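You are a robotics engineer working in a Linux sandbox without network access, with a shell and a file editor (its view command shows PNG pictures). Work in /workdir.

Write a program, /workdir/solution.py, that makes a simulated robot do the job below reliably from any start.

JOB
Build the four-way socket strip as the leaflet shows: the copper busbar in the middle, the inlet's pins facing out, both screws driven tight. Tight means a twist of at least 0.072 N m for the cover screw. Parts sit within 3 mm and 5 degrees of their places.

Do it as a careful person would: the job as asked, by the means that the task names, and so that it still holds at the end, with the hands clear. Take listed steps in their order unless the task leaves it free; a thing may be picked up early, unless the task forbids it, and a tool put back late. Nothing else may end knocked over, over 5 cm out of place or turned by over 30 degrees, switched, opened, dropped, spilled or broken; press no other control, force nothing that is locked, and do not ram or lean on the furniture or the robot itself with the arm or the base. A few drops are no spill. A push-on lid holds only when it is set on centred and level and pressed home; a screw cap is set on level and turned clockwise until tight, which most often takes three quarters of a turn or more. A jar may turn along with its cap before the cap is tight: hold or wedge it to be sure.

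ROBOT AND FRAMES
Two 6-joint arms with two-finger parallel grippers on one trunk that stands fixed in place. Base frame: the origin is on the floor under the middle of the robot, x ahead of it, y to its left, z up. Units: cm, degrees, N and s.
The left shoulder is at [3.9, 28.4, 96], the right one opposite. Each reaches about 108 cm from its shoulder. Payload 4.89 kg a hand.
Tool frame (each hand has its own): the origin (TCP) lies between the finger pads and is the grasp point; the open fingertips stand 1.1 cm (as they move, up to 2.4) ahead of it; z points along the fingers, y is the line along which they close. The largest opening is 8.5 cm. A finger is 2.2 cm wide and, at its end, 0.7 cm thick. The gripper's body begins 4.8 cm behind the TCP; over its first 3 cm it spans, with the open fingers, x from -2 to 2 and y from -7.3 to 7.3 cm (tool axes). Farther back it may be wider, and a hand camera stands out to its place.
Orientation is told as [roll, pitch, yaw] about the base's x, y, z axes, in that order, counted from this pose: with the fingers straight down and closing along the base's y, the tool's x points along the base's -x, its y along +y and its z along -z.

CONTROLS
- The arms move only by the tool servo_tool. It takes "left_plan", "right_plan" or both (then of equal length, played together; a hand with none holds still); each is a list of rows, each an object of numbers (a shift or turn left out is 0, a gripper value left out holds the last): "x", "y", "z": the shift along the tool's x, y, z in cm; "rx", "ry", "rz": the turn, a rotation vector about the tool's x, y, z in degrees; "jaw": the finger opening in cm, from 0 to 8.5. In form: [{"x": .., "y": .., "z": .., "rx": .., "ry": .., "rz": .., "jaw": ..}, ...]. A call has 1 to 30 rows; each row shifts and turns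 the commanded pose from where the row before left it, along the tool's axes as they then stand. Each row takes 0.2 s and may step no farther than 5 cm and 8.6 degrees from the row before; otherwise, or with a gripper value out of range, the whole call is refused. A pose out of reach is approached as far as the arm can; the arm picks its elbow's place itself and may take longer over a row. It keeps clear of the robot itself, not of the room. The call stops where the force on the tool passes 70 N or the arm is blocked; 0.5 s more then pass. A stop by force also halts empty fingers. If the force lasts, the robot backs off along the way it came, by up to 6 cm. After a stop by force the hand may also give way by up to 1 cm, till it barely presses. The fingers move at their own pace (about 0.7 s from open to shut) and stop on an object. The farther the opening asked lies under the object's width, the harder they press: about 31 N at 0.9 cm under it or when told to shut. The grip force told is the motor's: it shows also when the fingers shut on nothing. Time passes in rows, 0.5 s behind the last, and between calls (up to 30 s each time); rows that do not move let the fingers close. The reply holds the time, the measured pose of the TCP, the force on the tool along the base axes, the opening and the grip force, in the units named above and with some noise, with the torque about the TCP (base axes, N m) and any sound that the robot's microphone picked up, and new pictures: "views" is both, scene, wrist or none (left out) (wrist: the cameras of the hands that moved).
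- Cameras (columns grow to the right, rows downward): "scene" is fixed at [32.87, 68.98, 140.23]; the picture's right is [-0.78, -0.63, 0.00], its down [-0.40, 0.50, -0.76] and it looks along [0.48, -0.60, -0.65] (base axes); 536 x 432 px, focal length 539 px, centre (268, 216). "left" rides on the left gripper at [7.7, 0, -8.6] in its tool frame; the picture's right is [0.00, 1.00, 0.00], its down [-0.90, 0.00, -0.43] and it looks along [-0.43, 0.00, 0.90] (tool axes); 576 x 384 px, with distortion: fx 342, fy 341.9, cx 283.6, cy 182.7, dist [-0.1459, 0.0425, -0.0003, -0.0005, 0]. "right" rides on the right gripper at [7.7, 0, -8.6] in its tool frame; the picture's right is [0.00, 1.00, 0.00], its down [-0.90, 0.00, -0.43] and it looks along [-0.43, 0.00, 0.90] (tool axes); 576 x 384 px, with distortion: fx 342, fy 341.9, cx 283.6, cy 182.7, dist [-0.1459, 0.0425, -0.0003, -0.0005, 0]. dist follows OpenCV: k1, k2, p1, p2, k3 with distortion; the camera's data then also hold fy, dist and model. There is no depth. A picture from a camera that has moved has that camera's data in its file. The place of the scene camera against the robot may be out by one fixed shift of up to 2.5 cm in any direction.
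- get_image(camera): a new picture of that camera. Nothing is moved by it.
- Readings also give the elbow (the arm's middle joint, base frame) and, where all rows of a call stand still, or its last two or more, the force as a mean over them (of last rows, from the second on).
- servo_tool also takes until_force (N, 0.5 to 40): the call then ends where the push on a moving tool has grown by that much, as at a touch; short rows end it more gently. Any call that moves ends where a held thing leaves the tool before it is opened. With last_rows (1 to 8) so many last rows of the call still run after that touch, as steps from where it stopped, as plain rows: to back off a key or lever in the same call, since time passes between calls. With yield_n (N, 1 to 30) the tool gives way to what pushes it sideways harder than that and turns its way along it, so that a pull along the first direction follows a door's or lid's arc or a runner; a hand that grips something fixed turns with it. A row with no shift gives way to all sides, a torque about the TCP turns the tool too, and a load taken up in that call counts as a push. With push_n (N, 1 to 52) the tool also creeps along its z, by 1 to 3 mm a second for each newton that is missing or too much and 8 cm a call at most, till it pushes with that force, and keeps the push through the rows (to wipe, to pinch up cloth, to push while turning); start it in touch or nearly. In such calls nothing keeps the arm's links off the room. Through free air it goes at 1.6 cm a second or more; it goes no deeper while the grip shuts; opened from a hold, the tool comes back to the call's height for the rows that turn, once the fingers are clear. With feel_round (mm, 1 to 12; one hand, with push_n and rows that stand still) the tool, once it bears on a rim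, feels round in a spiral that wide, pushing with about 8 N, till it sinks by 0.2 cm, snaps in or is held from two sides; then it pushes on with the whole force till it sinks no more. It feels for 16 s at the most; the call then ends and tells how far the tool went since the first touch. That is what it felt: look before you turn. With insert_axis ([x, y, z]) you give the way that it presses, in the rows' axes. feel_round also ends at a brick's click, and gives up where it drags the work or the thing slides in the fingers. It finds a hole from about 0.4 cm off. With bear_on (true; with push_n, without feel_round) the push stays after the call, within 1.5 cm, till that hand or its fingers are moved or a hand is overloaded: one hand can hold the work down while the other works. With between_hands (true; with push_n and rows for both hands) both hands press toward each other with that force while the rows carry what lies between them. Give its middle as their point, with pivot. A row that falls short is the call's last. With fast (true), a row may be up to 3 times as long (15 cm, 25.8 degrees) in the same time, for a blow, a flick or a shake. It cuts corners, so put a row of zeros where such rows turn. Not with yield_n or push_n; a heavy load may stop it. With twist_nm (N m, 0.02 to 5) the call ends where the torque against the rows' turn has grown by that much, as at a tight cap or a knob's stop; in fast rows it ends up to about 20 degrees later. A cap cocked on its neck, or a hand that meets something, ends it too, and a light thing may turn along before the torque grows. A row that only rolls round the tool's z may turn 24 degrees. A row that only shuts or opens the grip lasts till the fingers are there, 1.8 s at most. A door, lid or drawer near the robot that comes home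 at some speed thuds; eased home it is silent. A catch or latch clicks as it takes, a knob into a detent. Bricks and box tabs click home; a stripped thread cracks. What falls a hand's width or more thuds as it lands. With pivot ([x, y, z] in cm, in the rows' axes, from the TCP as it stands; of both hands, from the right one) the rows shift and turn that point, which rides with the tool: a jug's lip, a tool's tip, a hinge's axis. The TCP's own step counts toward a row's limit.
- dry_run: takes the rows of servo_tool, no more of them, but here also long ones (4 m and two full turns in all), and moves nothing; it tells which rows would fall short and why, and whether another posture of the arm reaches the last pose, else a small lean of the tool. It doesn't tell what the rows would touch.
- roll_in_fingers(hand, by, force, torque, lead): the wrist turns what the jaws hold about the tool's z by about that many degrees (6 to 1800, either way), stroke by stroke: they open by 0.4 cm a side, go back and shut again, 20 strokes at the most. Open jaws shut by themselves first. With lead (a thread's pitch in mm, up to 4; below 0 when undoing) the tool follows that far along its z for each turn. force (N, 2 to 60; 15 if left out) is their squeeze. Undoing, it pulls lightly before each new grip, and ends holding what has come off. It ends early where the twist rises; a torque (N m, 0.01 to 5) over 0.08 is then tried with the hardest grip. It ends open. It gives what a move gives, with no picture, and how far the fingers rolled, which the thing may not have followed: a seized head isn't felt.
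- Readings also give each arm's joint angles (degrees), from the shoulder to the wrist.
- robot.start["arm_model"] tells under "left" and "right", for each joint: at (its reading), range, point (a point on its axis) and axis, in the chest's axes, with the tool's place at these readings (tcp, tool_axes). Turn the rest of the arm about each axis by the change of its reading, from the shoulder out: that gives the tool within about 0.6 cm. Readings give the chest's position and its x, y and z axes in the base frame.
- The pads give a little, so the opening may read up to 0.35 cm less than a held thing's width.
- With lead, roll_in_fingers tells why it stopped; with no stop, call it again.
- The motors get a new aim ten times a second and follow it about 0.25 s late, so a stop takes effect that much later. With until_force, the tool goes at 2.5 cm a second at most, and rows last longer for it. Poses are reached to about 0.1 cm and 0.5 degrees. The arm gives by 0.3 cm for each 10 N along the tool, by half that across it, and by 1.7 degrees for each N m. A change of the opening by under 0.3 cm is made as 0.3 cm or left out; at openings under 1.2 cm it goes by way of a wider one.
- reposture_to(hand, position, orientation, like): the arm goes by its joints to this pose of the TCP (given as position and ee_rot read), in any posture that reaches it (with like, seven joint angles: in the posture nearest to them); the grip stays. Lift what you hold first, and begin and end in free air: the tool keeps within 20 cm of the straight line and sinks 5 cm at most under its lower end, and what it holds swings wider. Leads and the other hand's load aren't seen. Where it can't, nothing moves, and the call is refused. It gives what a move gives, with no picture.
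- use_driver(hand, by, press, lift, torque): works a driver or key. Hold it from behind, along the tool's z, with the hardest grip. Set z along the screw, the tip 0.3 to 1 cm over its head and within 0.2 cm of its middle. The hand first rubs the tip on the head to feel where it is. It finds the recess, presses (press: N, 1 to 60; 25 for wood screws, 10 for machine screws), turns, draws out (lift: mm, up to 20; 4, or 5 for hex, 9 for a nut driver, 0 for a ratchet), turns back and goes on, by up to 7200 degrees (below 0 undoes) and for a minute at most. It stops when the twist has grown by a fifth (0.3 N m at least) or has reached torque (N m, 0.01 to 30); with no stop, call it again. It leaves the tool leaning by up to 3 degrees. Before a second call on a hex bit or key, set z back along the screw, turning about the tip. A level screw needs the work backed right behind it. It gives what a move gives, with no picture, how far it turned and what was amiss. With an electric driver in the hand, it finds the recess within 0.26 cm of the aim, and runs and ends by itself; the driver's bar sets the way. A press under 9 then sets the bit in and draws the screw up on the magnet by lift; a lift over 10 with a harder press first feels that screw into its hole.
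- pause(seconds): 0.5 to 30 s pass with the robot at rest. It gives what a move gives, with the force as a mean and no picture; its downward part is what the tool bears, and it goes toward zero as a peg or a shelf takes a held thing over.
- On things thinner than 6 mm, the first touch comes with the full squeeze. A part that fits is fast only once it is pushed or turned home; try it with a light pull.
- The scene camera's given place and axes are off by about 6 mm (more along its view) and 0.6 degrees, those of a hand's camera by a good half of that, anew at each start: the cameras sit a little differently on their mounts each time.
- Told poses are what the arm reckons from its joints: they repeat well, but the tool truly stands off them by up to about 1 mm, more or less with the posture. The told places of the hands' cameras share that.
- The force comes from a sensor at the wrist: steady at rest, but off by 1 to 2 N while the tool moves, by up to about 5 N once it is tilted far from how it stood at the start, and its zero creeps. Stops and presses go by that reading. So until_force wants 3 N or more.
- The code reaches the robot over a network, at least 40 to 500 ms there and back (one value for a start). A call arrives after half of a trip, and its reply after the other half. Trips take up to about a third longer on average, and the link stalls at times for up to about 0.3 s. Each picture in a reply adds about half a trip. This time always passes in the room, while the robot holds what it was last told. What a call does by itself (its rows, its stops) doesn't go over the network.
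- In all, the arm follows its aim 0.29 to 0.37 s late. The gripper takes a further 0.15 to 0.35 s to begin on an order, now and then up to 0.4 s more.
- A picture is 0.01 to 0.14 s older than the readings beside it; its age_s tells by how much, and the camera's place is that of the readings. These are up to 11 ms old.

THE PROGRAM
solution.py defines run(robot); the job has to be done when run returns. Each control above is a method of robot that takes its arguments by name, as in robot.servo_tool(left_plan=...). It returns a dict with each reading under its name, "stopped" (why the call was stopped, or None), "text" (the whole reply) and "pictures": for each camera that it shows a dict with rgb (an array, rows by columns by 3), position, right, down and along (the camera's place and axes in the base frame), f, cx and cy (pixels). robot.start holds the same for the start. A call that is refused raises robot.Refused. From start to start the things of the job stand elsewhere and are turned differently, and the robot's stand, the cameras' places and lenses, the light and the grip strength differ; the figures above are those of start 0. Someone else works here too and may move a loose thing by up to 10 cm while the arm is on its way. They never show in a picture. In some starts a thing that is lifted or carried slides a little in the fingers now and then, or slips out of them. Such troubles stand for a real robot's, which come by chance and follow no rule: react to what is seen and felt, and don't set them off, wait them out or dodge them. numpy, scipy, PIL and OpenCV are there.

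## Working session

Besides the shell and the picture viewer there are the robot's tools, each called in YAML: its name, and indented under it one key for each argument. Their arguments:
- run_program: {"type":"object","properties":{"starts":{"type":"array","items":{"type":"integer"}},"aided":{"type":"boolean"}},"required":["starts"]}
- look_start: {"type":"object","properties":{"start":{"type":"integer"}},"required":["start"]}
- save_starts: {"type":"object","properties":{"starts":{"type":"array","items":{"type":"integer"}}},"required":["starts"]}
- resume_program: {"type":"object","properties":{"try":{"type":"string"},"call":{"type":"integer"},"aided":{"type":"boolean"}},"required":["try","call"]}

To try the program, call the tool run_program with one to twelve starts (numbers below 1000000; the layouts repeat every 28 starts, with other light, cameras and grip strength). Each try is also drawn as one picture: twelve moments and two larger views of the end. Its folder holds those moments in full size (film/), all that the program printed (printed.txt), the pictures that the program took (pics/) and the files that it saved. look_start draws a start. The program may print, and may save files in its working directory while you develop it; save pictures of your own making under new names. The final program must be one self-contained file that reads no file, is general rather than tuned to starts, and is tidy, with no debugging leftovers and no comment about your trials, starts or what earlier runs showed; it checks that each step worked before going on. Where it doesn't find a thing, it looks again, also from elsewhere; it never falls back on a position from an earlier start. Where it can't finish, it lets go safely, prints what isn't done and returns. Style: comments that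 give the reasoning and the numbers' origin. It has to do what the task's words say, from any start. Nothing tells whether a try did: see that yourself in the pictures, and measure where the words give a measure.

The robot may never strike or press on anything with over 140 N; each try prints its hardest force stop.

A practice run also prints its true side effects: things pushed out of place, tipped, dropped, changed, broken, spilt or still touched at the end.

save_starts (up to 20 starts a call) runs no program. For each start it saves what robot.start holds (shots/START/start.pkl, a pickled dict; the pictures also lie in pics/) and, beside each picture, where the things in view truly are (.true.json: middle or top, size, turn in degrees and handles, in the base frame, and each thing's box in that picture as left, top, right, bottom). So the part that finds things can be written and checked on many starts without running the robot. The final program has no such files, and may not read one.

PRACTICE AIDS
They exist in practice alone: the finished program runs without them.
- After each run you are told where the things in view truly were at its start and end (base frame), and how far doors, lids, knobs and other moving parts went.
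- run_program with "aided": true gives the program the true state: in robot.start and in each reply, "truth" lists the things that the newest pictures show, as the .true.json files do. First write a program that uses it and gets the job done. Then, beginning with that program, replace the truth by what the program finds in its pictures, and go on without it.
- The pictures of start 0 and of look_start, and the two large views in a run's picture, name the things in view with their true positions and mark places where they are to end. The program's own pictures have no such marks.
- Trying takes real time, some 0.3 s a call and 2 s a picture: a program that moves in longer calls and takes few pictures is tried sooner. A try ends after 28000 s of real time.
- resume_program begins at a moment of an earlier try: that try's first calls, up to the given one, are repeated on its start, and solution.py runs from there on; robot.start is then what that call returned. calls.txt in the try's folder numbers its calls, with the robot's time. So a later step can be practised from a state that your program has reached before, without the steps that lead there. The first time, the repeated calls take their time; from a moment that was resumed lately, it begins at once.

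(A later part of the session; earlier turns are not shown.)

```bash
cd /workdir; cat src/50_hands.py src/60_bench.py src/70_grasps.py
```

```text
# ---------------------------------------------------------------------------------------------
# The hands
# ---------------------------------------------------------------------------------------------


class Setback(Exception):
    """A step went wrong; looking again and trying anew may mend it."""


def tool_pose(point, yaw, tilt=0.0):
    """Fingers that close level, leaning about that line; a positive tilt lifts the camera."""
    return flat(*point, yaw) @ pose(turn=(0, tilt, 0)) @ FINGERS_DOWN


def yaw_and_tilt(T):
    return math.degrees(math.atan2(-T[0, 1], T[1, 1])), math.degrees(math.atan2(T[2, 0], -T[2, 2]))


def hand_boxes(opening):
    """The whole hand in its tool frame: fingers, body, housing, the box on that, and the camera."""
    return finger_boxes(opening) + [(oblong(4, 14.8), -9.5, -4.7), (oblong(8, 8), -20, -9.5),
                                    (oblong(2.6, 4, -4.3), -11.8, -8), (oblong(4, 4.6, 8), -11.3, -8)]


@functools.cache
def hand_points(opening):
    """Points all over the hand's skin, closer together toward the fingertips."""
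    points = []
    for outline, back, front in hand_boxes(opening):
        spacing = 0.3 if front > 0 else 0.6 if front > -4 else 1.2
        (x0, y0), (x1, y1) = outline.min(0), outline.max(0)
        lines = [np.linspace(a, b, 2 + int((b - a) / spacing)) for a, b in ((x0, x1), (y0, y1), (back, front))]
        block = np.stack(np.meshgrid(*lines, indexing="ij"), -1)
        skin = np.ones(block.shape[:3], bool)
        skin[1:-1, 1:-1, 1:-1] = False
        points.append(block[skin])
    return np.vstack(points)


class Hand:
    """One arm with its gripper and camera. Link lengths and the wrist's range are the arm model's."""

    STRETCH = 81.7  # upper arm and forearm in line
    ROLL_LIMIT = 170  # the last joint turns 175 degrees either way

    def __init__(self, robot, name):
        self.robot, self.name, self.side = robot, name, 1 if name == "left" else -1
        self.shoulder = np.array([6.0, 42.0 * self.side, 96.0])
        self.park = tool_pose((42, 48 * self.side, 106), 0)
        self.mount_error, self.offset = np.eye(4), np.eye(4)  # of the camera and the fingers from what is told
        self.note(robot.start)
        self.told_mount = inverse(self.pose) @ told_camera(robot.start["pictures"][name])

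    def note(self, reply):
        self.pose = pose(reply[f"{self.name}_position"])
        self.pose[:3, :3] = Rotation.from_euler("xyz", reply[f"{self.name}_ee_rot"], degrees=True).as_matrix()
        self.pose = self.pose @ FINGERS_DOWN @ self.offset
        self.opening = reply[f"{self.name}_grip_width"]
        self.force = np.array(reply[f"{self.name}_force"])
        return reply

    def set_offset(self, shift):
        self.offset = self.offset @ pose(shift)
        self.pose = self.pose @ pose(shift)

    @property
    def is_out(self):
        return length(self.pose[:3, 3] - self.park[:3, 3]) > 5

    def posture(self, T):
        """For a tool pose: how much farther the arm could stretch, the last joint's angle, and the
        middles of the wrist's three joints."""
        last = T[:3, 3] - 24.2 * T[:3, 2]
        out = (last - self.shoulder)[:2]
        bearing = math.atan2(out[1], out[0]) + self.side * math.asin(min(1, 13.4 / length(out)))
        normal = np.array([-math.sin(bearing), math.cos(bearing), 0])  # of the plane in which the arm bends
        axis = unit(np.cross(T[:3, 2], normal))
        middle = last - 10 * axis
        first = middle + 13.4 * self.side * normal
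        roll = math.degrees(math.atan2(axis @ T[:3, 1], -axis @ T[:3, 0]))
        return self.STRETCH - length(first - self.shoulder), roll, np.array([last, middle, first])

    def reaches(self, T, spare=0.8):
        slack, roll, _ = self.posture(T)
        return spare < slack < 55 and abs(roll) < self.ROLL_LIMIT - 3 * spare

    def can_work_at(self, T):
        """Is it in reach, with the jaws level and the wrist well above the bench?"""
        return abs(T[2, 1]) < 0.3 and abs(yaw_and_tilt(T)[1]) < 62 and self.reaches(T)

    def within_reach(self, T):
        """T, drawn level toward the shoulder as far as need be."""
        for _ in range(4):
            T = shifted(T, max(0, 0.6 - self.posture(T)[0]) * unit((self.shoulder - T[:3, 3]) * (1, 1, 0)))
        return T

    def play(self, poses, jaw=None, **options):
        """Goes through the poses. Only a touch that was asked for may stop it."""
        for first in range(0, len(poses), 30):
            chunk = poses[first:first + 30]
            steps = [self.offset @ inverse(a) @ b @ inverse(self.offset) for a, b in zip([self.pose] + chunk, chunk)]
            rows = [dict(zip(("x", "y", "z", "rx", "ry", "rz"), map(float, np.r_[step[:3, 3], rotvec(step)])))
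                    for step in steps]
            if jaw is not None and first == 0:
                rows[0]["jaw"] = float(np.clip(jaw, 0, 8.5))
            try:
                reply = self.note(self.robot.servo_tool(**{f"{self.name}_plan": rows}, **options))
            except self.robot.Refused as refusal:
                raise Setback(str(refusal)) from refusal
            if reply["stopped"]:
                if not options or "left the tool" in reply["stopped"]:
                    raise Setback(reply["stopped"])
                break
        return reply

    def go(self, *goals, step=2.0, **options):
        """Goes in straight lines; the last row stands still, so that the pose is read at rest."""
        poses = [self.pose]
        for goal in goals:
            start = poses[-1]
            turn, shift = rotvec(inverse(start) @ goal), goal[:3, 3] - start[:3, 3]
            count = max(1, math.ceil(length(shift) / step), math.ceil(length(turn) / 8))
            poses += [shifted(start @ pose(turn=turn * k / count), shift * k / count) for k in range(1, count + 1)]
        return self.play(poses[1:] + poses[-1:], **options)

    def touch(self, goal, force=5.0, step=0.08):
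        """Goes toward the goal until something resists, and tells whether something did."""
        return bool(self.go(goal, step=step, until_force=force)["stopped"])

    def lower(self, goal, beyond, step=0.1):
        """Goes down to the goal and a little beyond, slowly at the end, unless something resists."""
        return self.touch(raised(goal, 1.0), 8, 0.5) or self.touch(raised(goal, -beyond), 5, step)

    def rise(self, by):
        self.go(raised(self.pose, 0.6 * by), self.within_reach(raised(self.pose, by)), step=0.9)

    def settle(self, goal, radius):
        """Brings the tool over the goal to within 0.3 mm, and points `radius` from it nearly as well.

        The joints stick on short moves, so every correction comes down afresh from 1 cm above,
        and since each arrival scatters, later corrections are averaged with the earlier ones.
        """
        for trial in range(1, 6):
            shift, turn = goal[:3, 3] - self.pose[:3, 3], rotvec(goal @ inverse(self.pose))
            if length(shift[:2]) < 0.03 and abs(shift[2]) < 0.2 and length(turn) < min(0.35, 3 / radius):
                return
            share = 1 / max(1, trial - 1)
            target = shifted(turned(self.pose, turn * share, self.pose[:3, 3]), shift * share)
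            self.go(raised(target, 1), target, step=0.6)

    def set_jaw(self, opening):
        self.play([self.pose], jaw=opening)

    def look(self):
        return View(self.robot.get_image(camera=self.name)["pictures"][self.name], self)


# ---------------------------------------------------------------------------------------------
# The bench and what is known to be on it
# ---------------------------------------------------------------------------------------------

BENCH_TOP = 74.0
ROOM = np.array([[40.0, 130.0], [-90.0, 90.0]])  # the part of the floor plan that is mapped
WORK_AREA = np.array([[50.0, 114.0], [-75.0, 65.0]])  # all that the arms reach of the bench
CELL = 0.1
STOCK = ([BASE, COVER, RACK, DRIVER_BLOCK, SCREW_BLOCK, DRIVER, COPPER, BRASS, BRASS] + 4 * [INSERT] + 4 * [SHUTTER]
         + [ROCKER, INLET, CUTOUT, SURGE_BLOCK, LENS, SCREW, SCREW])


class Thing:
    """A thing whose pose follows its holder: a hand, another thing or None. It is lost until seen."""

    def __init__(self, kind):
        self.kind, self.holder, self.local, self.lost = kind, None, np.eye(4), True

    def put(self, T, holder=None):
        self.holder, self.local, self.lost = holder, inverse(holder.pose) @ T if holder else T, False

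    def lose(self):
        self.put(self.pose)
        self.lost = True

    @property
    def pose(self):
        return self.holder.pose @ self.local if self.holder else self.local

    @property
    def middle(self):
        return apply(self.pose, self.kind.middle)

    @property
    def root(self):
        """The thing at the bottom of the stack that this one is part of."""
        return self.holder.root if isinstance(self.holder, Thing) else self

    def rides_on(self, holder):
        return self.holder is holder or isinstance(self.holder, Thing) and self.holder.rides_on(holder)


def cells_of(points):
    """Index of the map's cells under these points."""
    index = np.clip(np.round((points[..., :2] - ROOM[:, 0]) / CELL), 0, np.ptp(ROOM, axis=1) / CELL - 1)
    return tuple(np.moveaxis(index.astype(int), -1, 0))


def round_kernel(radius, cell=CELL):
    size = 2 * round(radius / cell) + 1
    return cv2.getStructuringElement(cv2.MORPH_ELLIPSE, (size, size))


def clash(kind, T, other):
    """Would a thing of that kind at T take up the same room as the other one? Pockets don't count."""
    def inside(a, at_a, b, at_b):
        core = 0.8 * a.points[::5] + 0.2 * a.middle
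        return b.contains(apply(inverse(at_b) @ at_a, np.vstack([core, 0.5 * (core + a.middle)]))).mean() > 0.15
    if other.kind in (BASE, RACK, DRIVER_BLOCK) and T[2, 3] > BENCH_TOP + 0.2:
        return False
    return inside(kind, T, other.kind, other.pose) or inside(other.kind, other.pose, kind, T)


class Obstacles:
    """The height of everything on the bench, widened by margins."""

    def __init__(self, heights):
        self.heights, self.widened = heights, {}

    def clear_of(self, points, margin, gap):
        if margin not in self.widened:
            self.widened[margin] = cv2.dilate(self.heights, round_kernel(margin))
        return (points[:, 2] > self.widened[margin][cells_of(points)] + gap).all()

    def admit(self, hand, T, opening, margin, gap):
        """Is there room for the hand at T, and for the wrist's joints, which are 12 cm thick?"""
        wrist = hand.posture(T)[2]
        under_wrist = (wrist[:, None] + np.c_[np.vstack([disc(12), disc(6)]), np.full(40, -6)]).reshape(-1, 3)
        return (self.clear_of(apply(T, hand_points(round(opening, 1))), margin, gap)
                and self.clear_of(under_wrist, 0.75, 1))


class Bench:
    def __init__(self):
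        self.stock = [Thing(kind) for kind in STOCK]
        self.on_mat = np.ones(np.round(np.ptp(ROOM, axis=1) / CELL).astype(int), bool)
        self.clutter = np.full(self.on_mat.shape, BENCH_TOP - 0.2, np.float32)  # fingertips may graze the mat

    @property
    def things(self):
        return [thing for thing in self.stock if not thing.root.lost]

    @property
    def lost(self):
        return [thing for thing in self.stock if thing.lost]

    def all(self, kind):
        return [thing for thing in self.stock if thing.kind is kind]

    def carried_by(self, holder):
        """The things that move with a hand or a thing, the thing itself included."""
        return [thing for thing in self.stock if thing is holder or thing.rides_on(holder)]

    def others(self, *but):
        return [(thing.kind, thing.pose) for thing in self.things if thing not in but]

    def floor(self, points):
        """The bench's height at these points, and NaN beside it."""
        return np.where(self.on_mat[cells_of(points)], BENCH_TOP, np.nan)

    def map_room(self, views):
        """Maps how far the mat goes, and what stands on it besides the known things (leaflet, bins)."""
        cell = 0.5
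        grid = grid_over(ROOM, cell)
        signs = paint_signs(views, np.dstack([grid, np.full(grid.shape[:2], BENCH_TOP)]), [PAINT_NUMBER["mat"]], ())
        mat = cv2.morphologyEx(np.uint8(np.fmax.reduce(signs) > 0.5), cv2.MORPH_OPEN, round_kernel(1, cell))
        outline = cv2.fillConvexPoly(np.zeros_like(mat), cv2.convexHull(cv2.findNonZero(mat)), 1)
        known = cv2.dilate(self.heights(bare=True), round_kernel(1.5))[cells_of(grid)] > BENCH_TOP
        unknown = np.uint8((mat == 0) & ~known & (np.cumsum(outline, axis=0) > 0))
        unknown = cv2.morphologyEx(unknown, cv2.MORPH_OPEN, round_kernel(3, cell))
        # Only a thing's foot shows where it stands. It is taken to rise from there as steeply as
        # the leaflet does, the tallest of them.
        rise = np.zeros(mat.shape, np.float32)
        for row in range(1, len(rise)):
            rise[row] = unknown[row] * np.minimum(rise[row - 1] + 3 * cell, 28)
        inner = cv2.erode(outline, round_kernel(1, cell), borderValue=0)
        size = self.on_mat.shape[::-1]
        self.on_mat = cv2.resize(inner, size, interpolation=cv2.INTER_NEAREST) > 0
        self.clutter = BENCH_TOP - 0.2 + cv2.resize(rise, size, interpolation=cv2.INTER_NEAREST)

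    def heights(self, but=(), bare=False):
        heights = np.zeros_like(self.clutter)
        prisms = [apply(T, corners) for kind, T in self.others(*but) for corners in kind.corners]
        for corners in sorted(prisms, key=lambda corners: corners[:, 2].max()):
            outline = np.round((corners[:, :2] - ROOM[:, 0])[:, ::-1] * 16 / CELL).astype(np.int32)
            cv2.fillConvexPoly(heights, cv2.convexHull(outline), float(corners[:, 2].max()), shift=4)
        return heights if bare else np.maximum(heights, self.clutter)

    def obstacles(self, *but):
        return Obstacles(self.heights(but))

    def room_around(self, *but):
        """For each cell, the distance to the nearest thing or to the mat's edge."""
        free = np.uint8(self.on_mat & (self.heights(but) <= BENCH_TOP))
        return cv2.distanceTransform(free, cv2.DIST_L2, 5) * CELL

    def free_places(self, thing, rest, yaws, cost):
        """For each yaw the most open place for a thing, allowing for `cost` of its outline's points.

        Gives (merit, pose), best first; room counts up to the 3.5 cm that the fingers can use.
        """
        grid, room = grid_over(WORK_AREA, 1.0), self.room_around(*self.carried_by(thing))
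        half = np.ptp(apply(rest, thing.kind.hull), axis=0)[:2] / 2
        footprint = np.array([*itertools.product(*(np.linspace(-h, h, 2 + int(h)) for h in half))])
        places = []
        for yaw in yaws:
            points = grid[:, :, None] + footprint @ flat(0, 0, 0, yaw)[:2, :2].T
            free = room[cells_of(points)].min(2)
            merit = np.where(free > 1.1, np.minimum(free, 3.5) - cost(points), -np.inf)
            merit -= 0.02 * length(grid - thing.middle[:2])
            best = np.unravel_index(np.argmax(merit), merit.shape)
            if np.isfinite(merit[best]):
                places.append((merit[best], flat(*grid[best], BENCH_TOP, yaw) @ rest))
        return sorted(places, key=lambda place: -place[0])

    def review(self, views):
        """Gives up as lost what these views should show plainly but don't."""
        for thing in self.things:
            others = self.others(thing)
            near = [view for view in views
                    if length(view.camera[:3, 3] - thing.middle) < 35 and view.shows(thing.middle[None], others)[0]]
            if not thing.holder and len(near) > 1 and fit(thing.kind, thing.pose, near, ON_BENCH, others, 0.5)[1] < 0.15:
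                thing.lose()

    def take_stock(self, views, area=WORK_AREA, least=0.27, fallen=False):
        """Seeks the lost things in these views; `fallen` ones also tipped over or on top of others.

        Large things come first, so that they are no longer mistaken for small ones.
        """
        for kind in dict.fromkeys(thing.kind for thing in self.lost):
            self._accept(kind, self._in_holder(kind, views), 0.25 if kind is DRIVER else 0.45)
            if any(thing.lost for thing in self.all(kind)):
                count = len(self.all(kind)) + 3
                fits = search(kind, kind.rests[:None if fallen else 1], views, area, self.floor, self.others(), count)
                if fallen:
                    tops = cv2.dilate(self.heights(bare=True), round_kernel(0.4))
                    beside = cv2.dilate(tops, round_kernel(1.5)) > 0
                    tops = np.where(beside, np.maximum(tops, BENCH_TOP), np.nan)
                    # A freer fit is always a little better, hence the handicap.
                    fits += [(quality - 0.08, T) for quality, T in search(
                        kind, kind.rests, views, area, lambda points: tops[cells_of(points)], self.others(), 3, ANY_POSE)]
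                self._accept(kind, fits, least)

    def _accept(self, kind, fits, least):
        """Gives the lost things of that kind the best of these places at which there is room."""
        for quality, T in sorted(fits, key=lambda found: -found[0]):
            thing = next((thing for thing in self.all(kind) if thing.lost), None)
            if thing and quality > least and not any(clash(kind, T, other) for other in self.things):
                thing.put(T, self.all(DRIVER_BLOCK)[0] if kind is DRIVER and T[2, 2] > 0.9 else None)
                thing.quality = quality  # DEV

    def _in_holder(self, kind, views):
        """Fits of the screwdriver in its block, or of a busbar in the rack."""
        def tried(shape, T):
            return fit(shape, T, views, ON_BENCH, self.others(), doubt=0.6)[::-1]

        fits = []
        for holder in self.things:
            if kind is DRIVER and holder.kind is DRIVER_BLOCK:
                fits += [tried(DRIVER, holder.pose @ flat(0, 0, BLOCK_FLOOR, yaw)) for yaw in (0, 30)]
            if kind in (COPPER, BRASS) and holder.kind is RACK:
                for y in RACK_GROOVES:
                    metals = {metal: tried(metal, holder.pose @ pose((0, y, POCKET_FLOOR))) for metal in (COPPER, BRASS)}
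                    fits += [metals[kind]] * (metals[kind] is max(metals.values(), key=lambda found: found[0]))
        return fits


# ---------------------------------------------------------------------------------------------
# Choosing a grasp
# ---------------------------------------------------------------------------------------------

UPRIGHT = (0, -10, 10, -20, 20)  # tilts at which the camera still judges a seat well
ANY_TILT = (0, -15, 15, -25, 25, -35, 35, -42, 42, -47, 47, 55)
RELEASE = 0.55  # by which the jaws open to let go; a change under 0.3 is not made truly
SKEWS = (-15, 15, -30, 30, -45, 45, -60, 60)
DEPTHS = (0.45, 0.52, 0.7, 0.85, 1.0, 1.3, 1.7, 2.2, 2.8, 3.5)  # of the fingertips under a handle's top
PAD = np.array([(x, 0, -back) for x in np.arange(-1.05, 1.1, 0.1) for back in np.arange(0.05, 3.7, 0.1)])


class Grasp(NamedTuple):
    hand: Hand
    tool: np.ndarray  # in the thing's frame as it lies
    held: np.ndarray  # the thing in the tool's frame, once the jaws have squared it
    width: float
    opening: float  # on the way in
    goal: np.ndarray


def pad_places(half_length, foot, top, tilt, depths):
    """Ways to lay a pad on a face that reaches from `foot` to `top`.

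    Each is (merit, place of the pad's tip along the face and in height). The merit grows with the
    area touched, up to the 4 square cm beyond which the grip is no firmer.
    """
    pad = apply(tool_pose((0, 0, 0), 0, tilt), PAD)[:, ::2]
    corner = -1.1 * abs(math.sin(math.radians(tilt)))
    deepest = top - foot
    for depth in sorted({min(depth, deepest) for depth in depths}):
        height = top - depth - corner
        on = pad[pad[:, 1] + height < top, 0]
        for share in (0, -0.35, 0.35, -0.7, 0.7) if len(on) else ():
            along = share * half_length - on.mean()
            area = 0.01 * np.sum(np.abs(on + along) < half_length)
            if area > min(0.3, 0.25 * half_length * deepest):
                yield 0.5 * math.log(min(area, 4)) - 0.6 * abs(share), along, height


def holds(thing, tilts, skews):
    """Ways to grip a thing as it lies, best first: (merit, tool pose, width, normal of the gripped faces)."""
    T, found = thing.pose, []
    underside = apply(T, thing.kind.hull)[:, 2].min()
    for rank, (frame, size) in enumerate(thing.kind.handles):
        frame = T @ frame
        if abs(frame[2, 1]) > 0.45:
            continue
        centre, yaw = frame[:3, 3], yaw_and_tilt(frame)[0]
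        half_length, half_height = (np.abs(axis @ frame[:3, :3]) @ size / 2 for axis in (flat(0, 0, 0, yaw)[:3, 0], UP))
        low = centre[2] + half_height - underside < 0.8  # a screw is taken with the fingertips on the mat
        foot, top = ((underside + 0.02, centre[2] + 0.1) if low
                     else (max(centre[2] - half_height, underside + 0.25), centre[2] + half_height))
        off_balance = length((centre - thing.middle)[:2]) + 0.1 * (rank > 0) + 10 * abs(frame[2, 1])
        for tilt in tilts:
            for merit, along, height in pad_places(half_length, foot, top, tilt, DEPTHS[-1:] if low else DEPTHS):
                tip = tool_pose((along, 0, height), 0, tilt) @ pose((0, 0, -tip_reach(size[1])))
                found += [(merit - 0.12 * off_balance - (tilt / 50) ** 2 - abs(skew) / 30,
                           flat(*centre[:2], 0, yaw + flip + skew) @ tip, size[1], frame[:3, 1] * (-1 if flip else 1))
                          for flip in (0, 180) for skew in skews]
    return sorted(found, key=lambda hold: -hold[0])


def plan_grasp(bench, hands, thing, goals, tilts=ANY_TILT, skews=(0,), tightest=0.3, tilt_cost=0.0):
    """The best grasp with which a hand can take the thing and leave it at one of the goals.

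    With a skew the jaws come at the thing askew and square it as they shut, which lets a leaning
    hand reach farther. `tightest` is the least room that the fingers need at the goal.
    """
    with_it, without_it = bench.obstacles(), bench.obstacles(*bench.carried_by(thing))
    best, best_merit = None, -np.inf

    def room(obstacles, hand, T, opening, least):
        """A bonus of up to 0.5 for the room around the hand; minus infinity if it has none."""
        return next((bonus for margin, gap, bonus in ((0.75, 0.12, 0.5), (0.3, 0.12, 0.35), (0.1, 0.12, 0.25), (0, 0, 0))
                     if margin >= least and obstacles.admit(hand, T, opening, margin, gap)), -np.inf)

    for merit, tool, width, normal in holds(thing, tilts, skews):
        if merit + 1.1 < best_merit:
            break
        able = [hand for hand in hands if hand.reaches(tool)]
        if not able or not without_it.admit(able[0], tool, width, 0.1, 0.12):
            continue
        squaring = turn_between(normal, tool[:3, 1])
        held = inverse(tool) @ turned(thing.pose, squaring, apply(tool, tip_reach(width) * UP))
        slacks = (2.5, 4, 6) if length(squaring) > 10 else (2, 1.4, 0.9)
        for hand in able:
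            openings = [width + slack for slack in slacks if width + slack < 8.6]
            bonus, opening = max((room(with_it, hand, tool, opening, 0.3), opening) for opening in openings)
            for goal in goals if bonus > 0 else ():
                there = goal @ inverse(held)
                if hand.can_work_at(there):
                    total = (merit + bonus + room(without_it, hand, there, width + RELEASE, tightest)
                             - tilt_cost * abs(yaw_and_tilt(there)[1]) + 0.1 * hand.is_out
                             - 0.0005 * abs(hand.posture(tool)[1] - hand.posture(there)[1]))
                    if total > best_merit:
                        best, best_merit = Grasp(hand, inverse(thing.pose) @ tool, held, width, opening, goal), total
    return best
```

```bash
cd /workdir; cat src/80_worker.py src/90_job.py
```

```text
# ---------------------------------------------------------------------------------------------
# Looking, taking and setting down
# ---------------------------------------------------------------------------------------------


class Worker:
    """What the two hands can do on the bench. One works at a time, while the other is parked."""

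    def __init__(self, robot):
        self.robot, self.bench = robot, Bench()
        self.hands = [Hand(robot, "left"), Hand(robot, "right")]

    def travel(self, hand, goal, jaw=None):
        """Takes the hand from a pose above the things to another, as low as there is room."""
        for other in self.hands:
            if other is not hand and other.is_out and goal is not hand.park:
                self.travel(other, other.park)
        load = self.bench.carried_by(hand)
        obstacles, start = self.bench.obstacles(*load), hand.pose
        carried = np.vstack([np.empty((0, 3))] + [apply(inverse(start) @ t.pose, t.kind.points[::3]) for t in load])
        (yaw, tilt), (end_yaw, end_tilt) = yaw_and_tilt(start), yaw_and_tilt(goal)
        short = wrap(end_yaw - yaw)
        for height, turn in itertools.product(BENCH_TOP + np.arange(8, 44, 4), (short, short - math.copysign(360, short))):
            stations = np.array([[*start[:3, 3], yaw, tilt], [*start[:2, 3], max(start[2, 3], height), yaw, tilt],
                                 [*goal[:2, 3], max(goal[2, 3], height), yaw + turn, end_tilt],
                                 [*goal[:3, 3], yaw + turn, end_tilt]])
            legs = []
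            for a, b in zip(stations, stations[1:]):
                count = math.ceil(max(length((b - a)[:3]) / 3.2, length((b - a)[3:]) / 6.5))
                legs.append([hand.within_reach(tool_pose(s[:3], *s[3:])) for s in np.linspace(a, b, count + 1)[1:]])
            rolls = [hand.posture(T)[1] for T in [start] + sum(legs, [])]
            if (np.abs(np.diff(rolls, append=rolls[-1])) < 90).all() and max(map(abs, rolls)) < hand.ROLL_LIMIT + 3 and all(
                    obstacles.admit(hand, T, opening, 1.5, 1.0) and obstacles.clear_of(apply(T, carried), 1.5, 1.0)
                    for T in legs[1] for opening in {hand.opening, jaw or hand.opening}):
                hand.go(*sum(legs, [])[:-1], goal, step=4.5, jaw=jaw)
                return
        raise Setback("there is no free way for the hand")

    def viewpoints(self, hand, point, distance):
        """Poses from which the hand's camera looks at a point."""
        obstacles = self.bench.obstacles()
        for yaw, tilt in itertools.product(range(-180, 180, 30), (0, -20, 20, 40)):
            T = tool_pose((0, 0, 0), yaw, tilt)
            T = shifted(T, point - apply(T @ hand.told_mount, distance * UP))
            if hand.reaches(T, 2) and obstacles.admit(hand, T, 8.5, 1.5, 2.5):
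                yield T

    def look_round(self, point, count, distance, hands=None):
        """Views of a point from sides as different as can be reached."""
        hands = hands or [hand for hand in self.hands if not self.bench.carried_by(hand)]
        for distance in distance + np.arange(0, 30, 5):
            poses, hand = max((([*self.viewpoints(hand, point, distance)], hand) for hand in hands),
                              key=lambda found: len(found[0]) + 5 * found[1].is_out)
            if len(poses) >= 2 * count:
                break
        chosen = []
        for _ in range(min(count, len(poses))):
            chosen.append(max(poses, key=lambda T: min([length(rotvec(inverse(T) @ other)) for other in chosen] + [100])
                              - 0.1 * length(rotvec(inverse(T) @ hand.pose))))
        chosen.sort(key=lambda T: hand.posture(T)[1] * (1 if hand.posture(hand.pose)[1] < 0 else -1))
        views = []
        for T in chosen:
            self.travel(hand, T, jaw=8.5)
            views.append(hand.look())
        return views

    def overview(self, aside=0):
        """Views of the whole bench from 30 cm above it, four from each hand."""
        views = []
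        for hand in self.hands:
            outer, inner = (36, 10) if hand.side > 0 else (-44, -16)
            for x, y, tilt in ((61, outer, 0), (61, inner, 0), (81, inner, -6), (81, outer, -6)):
                T = tool_pose((x - abs(aside) / 3, y + aside, BENCH_TOP + 30), -aside, tilt)
                self.travel(hand, hand.within_reach(T), None if self.bench.carried_by(hand) else 8.5)
                views.append(hand.look())
        return views

    def look_for(self, things, least):
        """Seeks each thing from close by, around the place where it was last."""
        for thing in things:
            thing.lose()
            middle = np.r_[np.clip(thing.middle[:2], *WORK_AREA.T), BENCH_TOP]
            views = self.look_round(middle, 3, 22 + thing.kind.radius / 2)
            self.bench.review(views)
            area = middle[:2, None] + np.array([-1, 1]) * (13 + thing.kind.radius)
            self.bench.take_stock(views, area, least, fallen=True)
            self.note("looked for", thing.kind.name, least, thing.lost or (_f(thing.quality), _f(thing.pose)), [t.kind.name for t in self.bench.lost])  # DEV

    def search_bench(self):
        """Seeks the lost things all over the bench, from other places each time."""
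        for aside in (0, 10, -10):
            sought = self.bench.lost
            if sought:
                self.bench.take_stock(self.overview(aside), fallen=True)
                self.look_for([thing for thing in sought if not thing.lost], 0.3)
        self.bench.stock = [thing for thing in self.bench.stock if not (thing.lost and thing.kind in (RACK, SCREW_BLOCK))]
        if self.bench.lost:
            raise Setback(f"the {self.bench.lost[0].kind.name} is nowhere to be seen")

    def find_lost(self):
        self.look_for(self.bench.lost, 0.42)
        self.search_bench()

    def confirm(self, thing, views):
        """Corrects a thing's pose by these views, and tells whether it still is about where it was."""
        kind, before, others = thing.kind, thing.pose, self.bench.others(thing)
        fits = [fit(kind, before, views, ON_BENCH, others, doubt) for doubt in (0, 0.7)]
        if kind is SCREW:  # from afar its ends are easily mixed up
            fits.append(fit(kind, turned(before, 180 * UP, thing.middle), views, ON_BENCH, others, 0.7))
        T, quality = max(fits, key=lambda found: found[1] - 0.1 * length(apply(found[0], kind.middle) - thing.middle))
        self.note("confirm", kind.name, quality, inverse(before) @ T, *[f[1] for f in fits])  # DEV
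        if quality < 0.3:
            thing.lose()
            self.find_lost()
            return False
        thing.put(tabs_in_place(T, views) if kind is INLET else T)
        return length((T - before)[:3, 3]) < 0.8 and length(rotvec(inverse(before) @ thing.pose)) < 12

    def take(self, thing, grasp):
        """Picks a thing up, unless a last look shows it elsewhere. Tells whether it did."""
        hand = grasp.hand
        self.travel(hand, hand.within_reach(raised(thing.pose @ grasp.tool, 7)), jaw=grasp.opening)
        if not self.confirm(thing.root, [hand.look()]):
            return False
        target = thing.pose @ grasp.tool
        on_mat = apply(target, hand_points(round(grasp.width, 1)))[:, 2].min() < BENCH_TOP + 0.1
        hand.go(raised(target, 4.5))
        hand.lower(target, *((0.3, 0.1) if on_mat else (0, 0.2)))
        if hand.pose[2, 3] > target[2, 3] + 0.25:
            thing.root.lose()
            raise Setback(f"the fingers met something on the way to the {thing.kind.name}")
        hand.set_jaw(0)
        # The jaws centre and square the thing; its other offsets stay as they were on the bench.
        miss = target[:3, :3].T @ ((target - hand.pose)[:3, 3] * (1, 1, not on_mat))
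        thing.put(hand.pose @ pose(miss * (1, 0, 1)) @ grasp.held, hand)
        self.note("gripped", thing.kind.name, hand.opening, grasp.width, inverse(hand.pose) @ target)  # DEV
        hand.rise(9 if thing.kind is DRIVER else 4.5)
        if not max(0.08, grasp.width - 0.35) < hand.opening < grasp.width + 0.5:
            raise Setback(f"the {thing.kind.name} is not in the jaws as it should be")
        return True

    def fetch(self, thing, plan, hands):
        """Gets a thing into one of these hands with a grasp made by `plan`, moving it first if none suits."""
        for _ in range(7):
            grasp = plan()
            self.note("plan", thing.kind.name, grasp)  # DEV
            if not grasp:
                self.bring_near(thing.root, plan, hands)
            elif self.take(thing, grasp):
                return grasp
        raise Setback(f"the {thing.kind.name} could not be taken")

    def measure_held(self, thing, view):
        """Finds how a thing sits in the jaws. They fix it across the pads, but it may have slid."""
        others, start = self.bench.others(thing), view.tool @ thing.local
        frame = view.tool @ pose((0, 0, tip_reach(thing.holder.opening) - 0.5))
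        T, quality = fit(thing.kind, start, [view], (0.1, 0.02, 0.01, 0.03, 0.05, 0.1), others, frame=frame)
        slid, better = fit(thing.kind, start, [view], (0.5, 0.02, 0.5, 0.1, 10, 0.1), others, 0.6, frame)
        self.note("held", thing.kind.name, quality, inverse(frame) @ T @ inverse(start) @ frame, better, inverse(frame) @ slid @ inverse(start) @ frame)  # DEV
        if better > max(quality + 0.2, 0.45):
            T, quality = slid, better
        if quality > 0.4:
            thing.local = inverse(view.tool) @ T

    def let_go(self, thing, T, holder=None):
        hand = thing.holder
        hand.set_jaw(hand.opening + RELEASE)
        thing.put(T, holder)
        hand.rise(7)

    def set_down(self, thing, goal):
        hand, target = thing.holder, goal @ inverse(thing.local)
        self.travel(hand, hand.within_reach(raised(target, 4.5)))
        hand.lower(target, 0.8)
        self.note("set down", hand.pose[2, 3] - target[2, 3])  # DEV
        self.let_go(thing, goal)

    def open_places(self, thing, rest, hands):
        """Places for a thing with room around it, within easy reach of these hands if possible."""
        def beyond_reach(points):
            return 0.5 * sum(np.maximum(length(points.mean(2) - hand.shoulder[:2]) - 84, 0) for hand in hands)

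        return [T for _, T in self.bench.free_places(thing, rest, range(0, 360, 30), beyond_reach)]

    def put_aside(self, thing):
        """Sets a held thing down on the bench in any way that it can lie."""
        hand, obstacles = thing.holder, self.bench.obstacles(*self.bench.carried_by(thing))
        for rest in thing.kind.rests:
            for goal in sum(map(thing.kind.alike, self.open_places(thing, rest, [hand])), []):
                there = goal @ inverse(thing.local)
                if hand.can_work_at(there) and obstacles.admit(hand, raised(there, 0.5), hand.opening + RELEASE, 0.3, 0):
                    return self.set_down(thing, goal)
        raise Setback(f"there is no place to put the {thing.kind.name} down")

    def move(self, thing, goals):
        """Carries a thing to one of these poses on the bench; tells whether any grasp allows that."""
        for skews in ((0,), SKEWS) if goals else ():
            grasp = plan_grasp(self.bench, self.hands, thing, goals, ANY_TILT, skews)
            if grasp:
                self.note("move", thing.kind.name, grasp)  # DEV
                tips_over = angle_between(thing.pose[2, :3], grasp.goal[2, :3]) > 30
                if self.take(thing, grasp):
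                    self.set_down(thing, grasp.goal)
                    if tips_over:
                        self.look_for([thing], 0.3)
                        self.search_bench()
                return True
        return False

    def bring_near(self, thing, plan, hands):
        """Moves a thing that is too far, hemmed in or tipped over to where `plan` finds a grasp.

        Failing that, it is turned onto a side, from which it may be stood up, or at least brought nearer.
        """
        def suits(goal):
            before = thing.pose
            thing.put(goal)
            grasp = plan()
            thing.put(before)
            return grasp is not None

        usual, *tipped = [self.open_places(thing, rest, hands) for rest in thing.kind.rests]
        if not any(self.move(thing, sum(map(thing.kind.alike, goals), [])) for goals in [filter(suits, usual), *tipped]):
            thing.lose()
            raise Setback(f"no hand can take the {thing.kind.name} where it lies")


# ---------------------------------------------------------------------------------------------
# The job
# ---------------------------------------------------------------------------------------------

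# Seats in the base. Within a step of the leaflet, the parts that need the fingers beside them
# go in before their neighbours.
BUSBAR_SEATS = [(4.8, -1.4), (4.8, 1.4), (4.8, 0)]  # brass, brass, copper
SMALL_SEATS = {SURGE_BLOCK: (-12.2, 1.3), CUTOUT: (-12.2, -1.3), LENS: (-6.2, -1.7), INLET: (-15, 0), ROCKER: (-9.2, 0)}


class Seat(NamedTuple):
    holder: Thing
    local: np.ndarray  # the part's pose in its holder
    depth: float  # how much higher the part stands when it bears on the rim

    @property
    def pose(self):
        return self.holder.pose @ self.local

    def holds(self, part):
        """Is the part here, with no corner of it left up on the rim?"""
        misses = [apply(part.pose, part.kind.hull) - apply(T, part.kind.hull) for T in part.kind.alike(self.pose)]
        return any(length(miss[:, :2]).max() < 1 and miss[:, 2].max() < 0.6 * self.depth for miss in misses)


class Assembly(Worker):
    def __init__(self, robot):
        super().__init__(robot)
        self.base, self.cover, self.driver, self.block = (self.bench.all(kind)[0]
                                                          for kind in (BASE, COVER, DRIVER, DRIVER_BLOCK))
        self.block_home = None

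    def survey(self):
        """Finds everything, and the error of each hand's camera from views of the base."""
        views = self.overview()
        self.bench.map_room(views)
        self.bench.take_stock(views)
        if self.base.lost:
            self.search_bench()
        self.bench.map_room(views)
        for hand in self.hands[::-1]:
            point = min((apply(self.base.pose, (x, 0, 1)) for x in (-8, 0, 8)), key=lambda p: length(p - hand.shoulder))
            close = self.look_round(point, 6, 21, [hand])
            T, agreement = calibrate(hand, BASE, self.base.pose, close)
            hand.set_offset(find_fingers(close))
            self.note("calibrated", hand.name, agreement, hand.mount_error, T, hand.offset)  # DEV
            views += close
        for thing in self.bench.stock:
            thing.lose()
        self.bench.take_stock(views)
        self.note("missing", [thing.kind.name for thing in self.bench.lost])  # DEV
        self.search_bench()
        self.bench.map_room(views)
        self.block_home = self.block.pose

    def aim_at(self, part, seat):
        """Measures the held part and what takes it in one picture, so that the arm's errors cancel."""
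        view = part.holder.look()
        self.measure_held(part, view)
        return self.confirm(seat.holder.root, [view])

    def push_in(self, part, seat):
        """Lowers the held part into its seat, and lets go."""
        hand, depth = part.holder, seat.depth

        def goal(height=0.0):
            return raised(seat.pose @ inverse(part.local), height)

        def is_home():
            return hand.pose[2, 3] - goal()[2, 3] < 0.6 * min(depth, 0.5)

        for _ in range(3):
            if part.kind is COVER:  # it would hide the base
                aside = 6.5 * seat.pose[:3, 1] * np.sign(-seat.pose[0, 1])
                self.travel(hand, hand.within_reach(shifted(goal(4.5), aside)))
            else:
                self.travel(hand, hand.within_reach(goal(depth + 4)))
            if not self.aim_at(part, seat):
                continue
            if not hand.reaches(goal(), 0.2):
                break
            hand.go(hand.within_reach(goal(depth + 4)), goal(depth + 1.6))
            hand.go(goal(depth + 0.6), step=0.6)
            if part.kind is not COVER and not self.aim_at(part, seat):
                continue
            hand.settle(goal(depth + 0.6), part.kind.radius)
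            self.note("settled", inverse(goal(depth + 0.6)) @ hand.pose)  # DEV
            hand.touch(raised(hand.pose, -depth - 0.6 - 0.4 * (part.kind is not SCREW)))
            self.note("touch gap", hand.pose[2, 3] - goal()[2, 3], inverse(goal()) @ hand.pose, hand.force)  # DEV
            if part.kind is SCREW: hand.look()  # DEV
            if not is_home():
                hand.play([hand.pose] * 3, push_n=10, feel_round=3, insert_axis=[*map(float, -hand.pose[2, :3])])
                hand.touch(raised(hand.pose, -depth))
                self.note("felt", hand.pose[2, 3] - goal()[2, 3], inverse(goal()) @ hand.pose, hand.force)  # DEV
            if is_home():
                return self.let_go(part, seat.pose)
            hand.rise(2)
        raise Setback(f"the {part.kind.name} does not go into its seat")

    def inspect(self, part, seat):
        """Measures from three sides how the part has come to sit."""
        views = self.look_round(part.middle, 3, 18 + part.kind.radius / 3)
        if part.kind is not COVER:
            self.confirm(seat.holder.root, views)
        fits = [fit(part.kind, seat.pose, views, ANY_POSE, self.bench.others(part), doubt) for doubt in (0, 0.7)]
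        T, quality = max(fits, key=lambda found: found[1])
        if part.kind is COVER and quality > 0.3:  # the base is hidden now, but has gone along with it
            self.base.put(flat(*T[:2, 3], BENCH_TOP, yaw_of(T)))
        part.put(tabs_in_place(T, views) if part.kind is INLET else T)
        self.note("inspect", part.kind.name, quality, inverse(seat.pose) @ T, seat.holds(part), *[f[1] for f in fits])  # DEV
        if quality < 0.25 or not seat.holds(part):
            part.lose()
            raise Setback(f"the {part.kind.name} does not sit as it should")

    def fit_part(self, part, seat, tilts=UPRIGHT):
        def plan():
            return plan_grasp(self.bench, self.hands, part, part.kind.alike(seat.pose), tilts, tightest=0, tilt_cost=0.02)

        if not seat.holds(part):
            grasp = self.fetch(part, plan, self.hands)
            seat = seat._replace(local=min(part.kind.alike(seat.local),
                                           key=lambda T: length(rotvec(inverse(grasp.goal) @ seat.holder.pose @ T))))
            self.push_in(part, seat)
            self.inspect(part, seat)
        part.put(min(part.kind.alike(seat.pose), key=lambda T: length(rotvec(inverse(T) @ part.pose))), seat.holder)

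    @property
    def driving_hand(self):
        return min(self.hands, key=lambda hand: length(hand.shoulder - self.block_home[:3, 3]))

    def place_base(self):
        """Shifts the base, if need be, so that the screwdriver's hand reaches both screws upright."""
        def beyond_reach(points):
            return np.maximum(length(points - self.driving_hand.shoulder[:2]).max(-1) - 87, 0)

        for _ in range(4):
            if beyond_reach(apply(self.base.pose, [(x, 0, 0) for x in SCREW_HOLES])[:, :2]) < 1:
                return
            yaws = yaw_of(self.base.pose) + np.arange(-30, 31, 15)
            places = self.bench.free_places(self.base, np.eye(4), yaws, beyond_reach)
            if not self.move(self.base, [T for merit, T in places if merit > places[0][0] - 0.3]):
                break
        raise Setback("there is no place for the base within the screwdriver's reach")

    def fit_cover(self):
        self.place_base()
        self.fit_part(self.cover, Seat(self.base, pose((0, 0, COVER_SEAT)), 0.5))
        self.base.kind = STRIP
        self.bench.stock = [thing for thing in self.bench.stock if not thing.rides_on(self.base)]

    def drive(self, screw):
        driver, hand = self.driver, self.driving_hand

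        def plan():
            return plan_grasp(self.bench, [hand], driver, DRIVER.alike(raised(driver.pose, 5)), (0,))

        def goal(height):
            poses = [flat(*apply(screw.pose, (0, 0, SCREW_LENGTH + height)), yaw) @ inverse(driver.local) for yaw in range(0, 360, 15)]
            return min(poses, key=lambda T: abs(hand.posture(T)[1]))

        if driver.holder is not hand:
            self.put_driver_back()
            self.fetch(driver, plan, [hand])
        self.travel(hand, goal(3))
        view = hand.look()
        self.measure_held(driver, view)
        self.confirm(self.base, [view])
        T, quality = fit(SCREW, screw.pose, [view], (0.03, 0.03, 1, 0.01, 0.01, 0.01), self.bench.others(screw), 0.6)
        self.note("screw", quality, inverse(self.base.pose) @ T)  # DEV
        hand.go(goal(0.7), step=0.5)
        hand.settle(goal(0.7), 10)
        hand.look()  # DEV
        for _ in range(3):
            reply = hand.note(self.robot.use_driver(hand=hand.name, by=3600, press=10, lift=4, torque=0.1))
            self.note("drove", inverse(goal(0)) @ hand.pose, reply["stopped"], {k: v for k, v in reply.items() if not k.startswith(("left", "right", "chest", "text", "pic", "truth"))})  # DEV
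            if reply["stopped"]:
                break
        hand.rise(3)
        hand.look()  # DEV

    def put_driver_back(self):
        seat = Seat(self.block, pose((0, 0, BLOCK_FLOOR)), BLOCK_TOP - BLOCK_FLOOR)
        hand = self.driver.holder
        if isinstance(hand, Hand):
            local = min((seat.local @ flat(0, 0, 0, yaw) for yaw in range(0, 360, 15)),
                        key=lambda T: abs(hand.posture(self.block.pose @ T @ inverse(self.driver.local))[1]))
            seat = seat._replace(local=local)
            self.push_in(self.driver, seat)
            self.inspect(self.driver, seat)
            self.driver.put(seat.pose, self.block)
        elif not self.driver.holder:
            self.fit_part(self.driver, seat, (45, 55, -45, -55))

    def tidy_up(self):
        self.put_driver_back()
        for _ in range(3):
            if length((self.block.pose - self.block_home)[:2, 3]) < 2.5:
                return
            self.move(self.block, [shifted(self.block_home @ flat(0, 0, 0, yaw + turn), -short * X)
                                   for yaw in (0,) for turn in (0, -10, 10) for short in (0, 1.5)])
        raise Setback("the screwdriver's block cannot be put back")

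    def steps(self):
        """What is to be done and how, in the leaflet's order."""
        def fitting(part, holder, place, depth, **options):
            return (f"fitting the {part.kind.name}",
                    lambda: self.fit_part(part, Seat(holder, pose(place), depth), **options))

        stock = self.bench.all
        in_base = [*zip(stock(BRASS) + stock(COPPER), BUSBAR_SEATS), *zip(stock(INSERT), ((x, 0) for x in SOCKETS))]
        return [
            ("finding the parts", self.survey),
            *(fitting(part, self.base, (*place, POCKET_FLOOR), 0.7) for part, place in in_base),
            *(fitting(part, insert, (0, 0, RECESS_FLOOR), 0.3) for part, insert in zip(stock(SHUTTER), stock(INSERT))),
            *(fitting(stock(kind)[0], self.base, (*place, POCKET_FLOOR), 0.7) for kind, place in SMALL_SEATS.items()),
            ("fitting the cover", self.fit_cover),
            *(fitting(screw, self.base, (x, 0, STRIP_TOP - 0.6), 0.6, tilts=(60, 55))
              for screw, x in zip(stock(SCREW), SCREW_HOLES)),
            *(("driving the screw", functools.partial(self.drive, screw)) for screw in stock(SCREW)),
            ("putting the screwdriver back", self.tidy_up)]

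    def free_hands(self):
        """Backs out of whatever went wrong and puts down what the hands still hold."""
        for hand in self.hands:
            if hand.is_out and hand.pose[2, 3] < BENCH_TOP + 25:
                hand.rise(5)
            for thing in [thing for thing in self.bench.stock if thing.holder is hand]:
                hand.set_jaw(0)
                if hand.opening > 0.08 and thing is self.driver:
                    self.put_driver_back()
                    continue
                if hand.opening > 0.08:
                    self.put_aside(thing)
                thing.lose()

    def attempt(self, step):
        """Carries a step out, with a few fresh starts. Returns the last setback if it never worked."""
        last = None
        for _ in range(5):
            try:
                if last:
                    self.free_hands()
                    self.find_lost()
                step()
                return None
            except Setback as setback:
                self.note("SETBACK", setback)  # DEV
                last = setback
        return last

    def work(self):
        steps = self.steps()
        for number, (_, step) in enumerate(steps):
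            setback = self.attempt(step)
            if setback:
                print(f"Giving up, since {setback}. Not done: {', '.join(name for name, _ in steps[number:])}.")
                break
        for finish in [self.free_hands] + [functools.partial(self.travel, hand, hand.park) for hand in self.hands]:
            try:
                finish()
            except Setback as setback:
                print(f"The hands are not clear, since {setback}.")


def run(robot):
    Assembly(robot).work()
```

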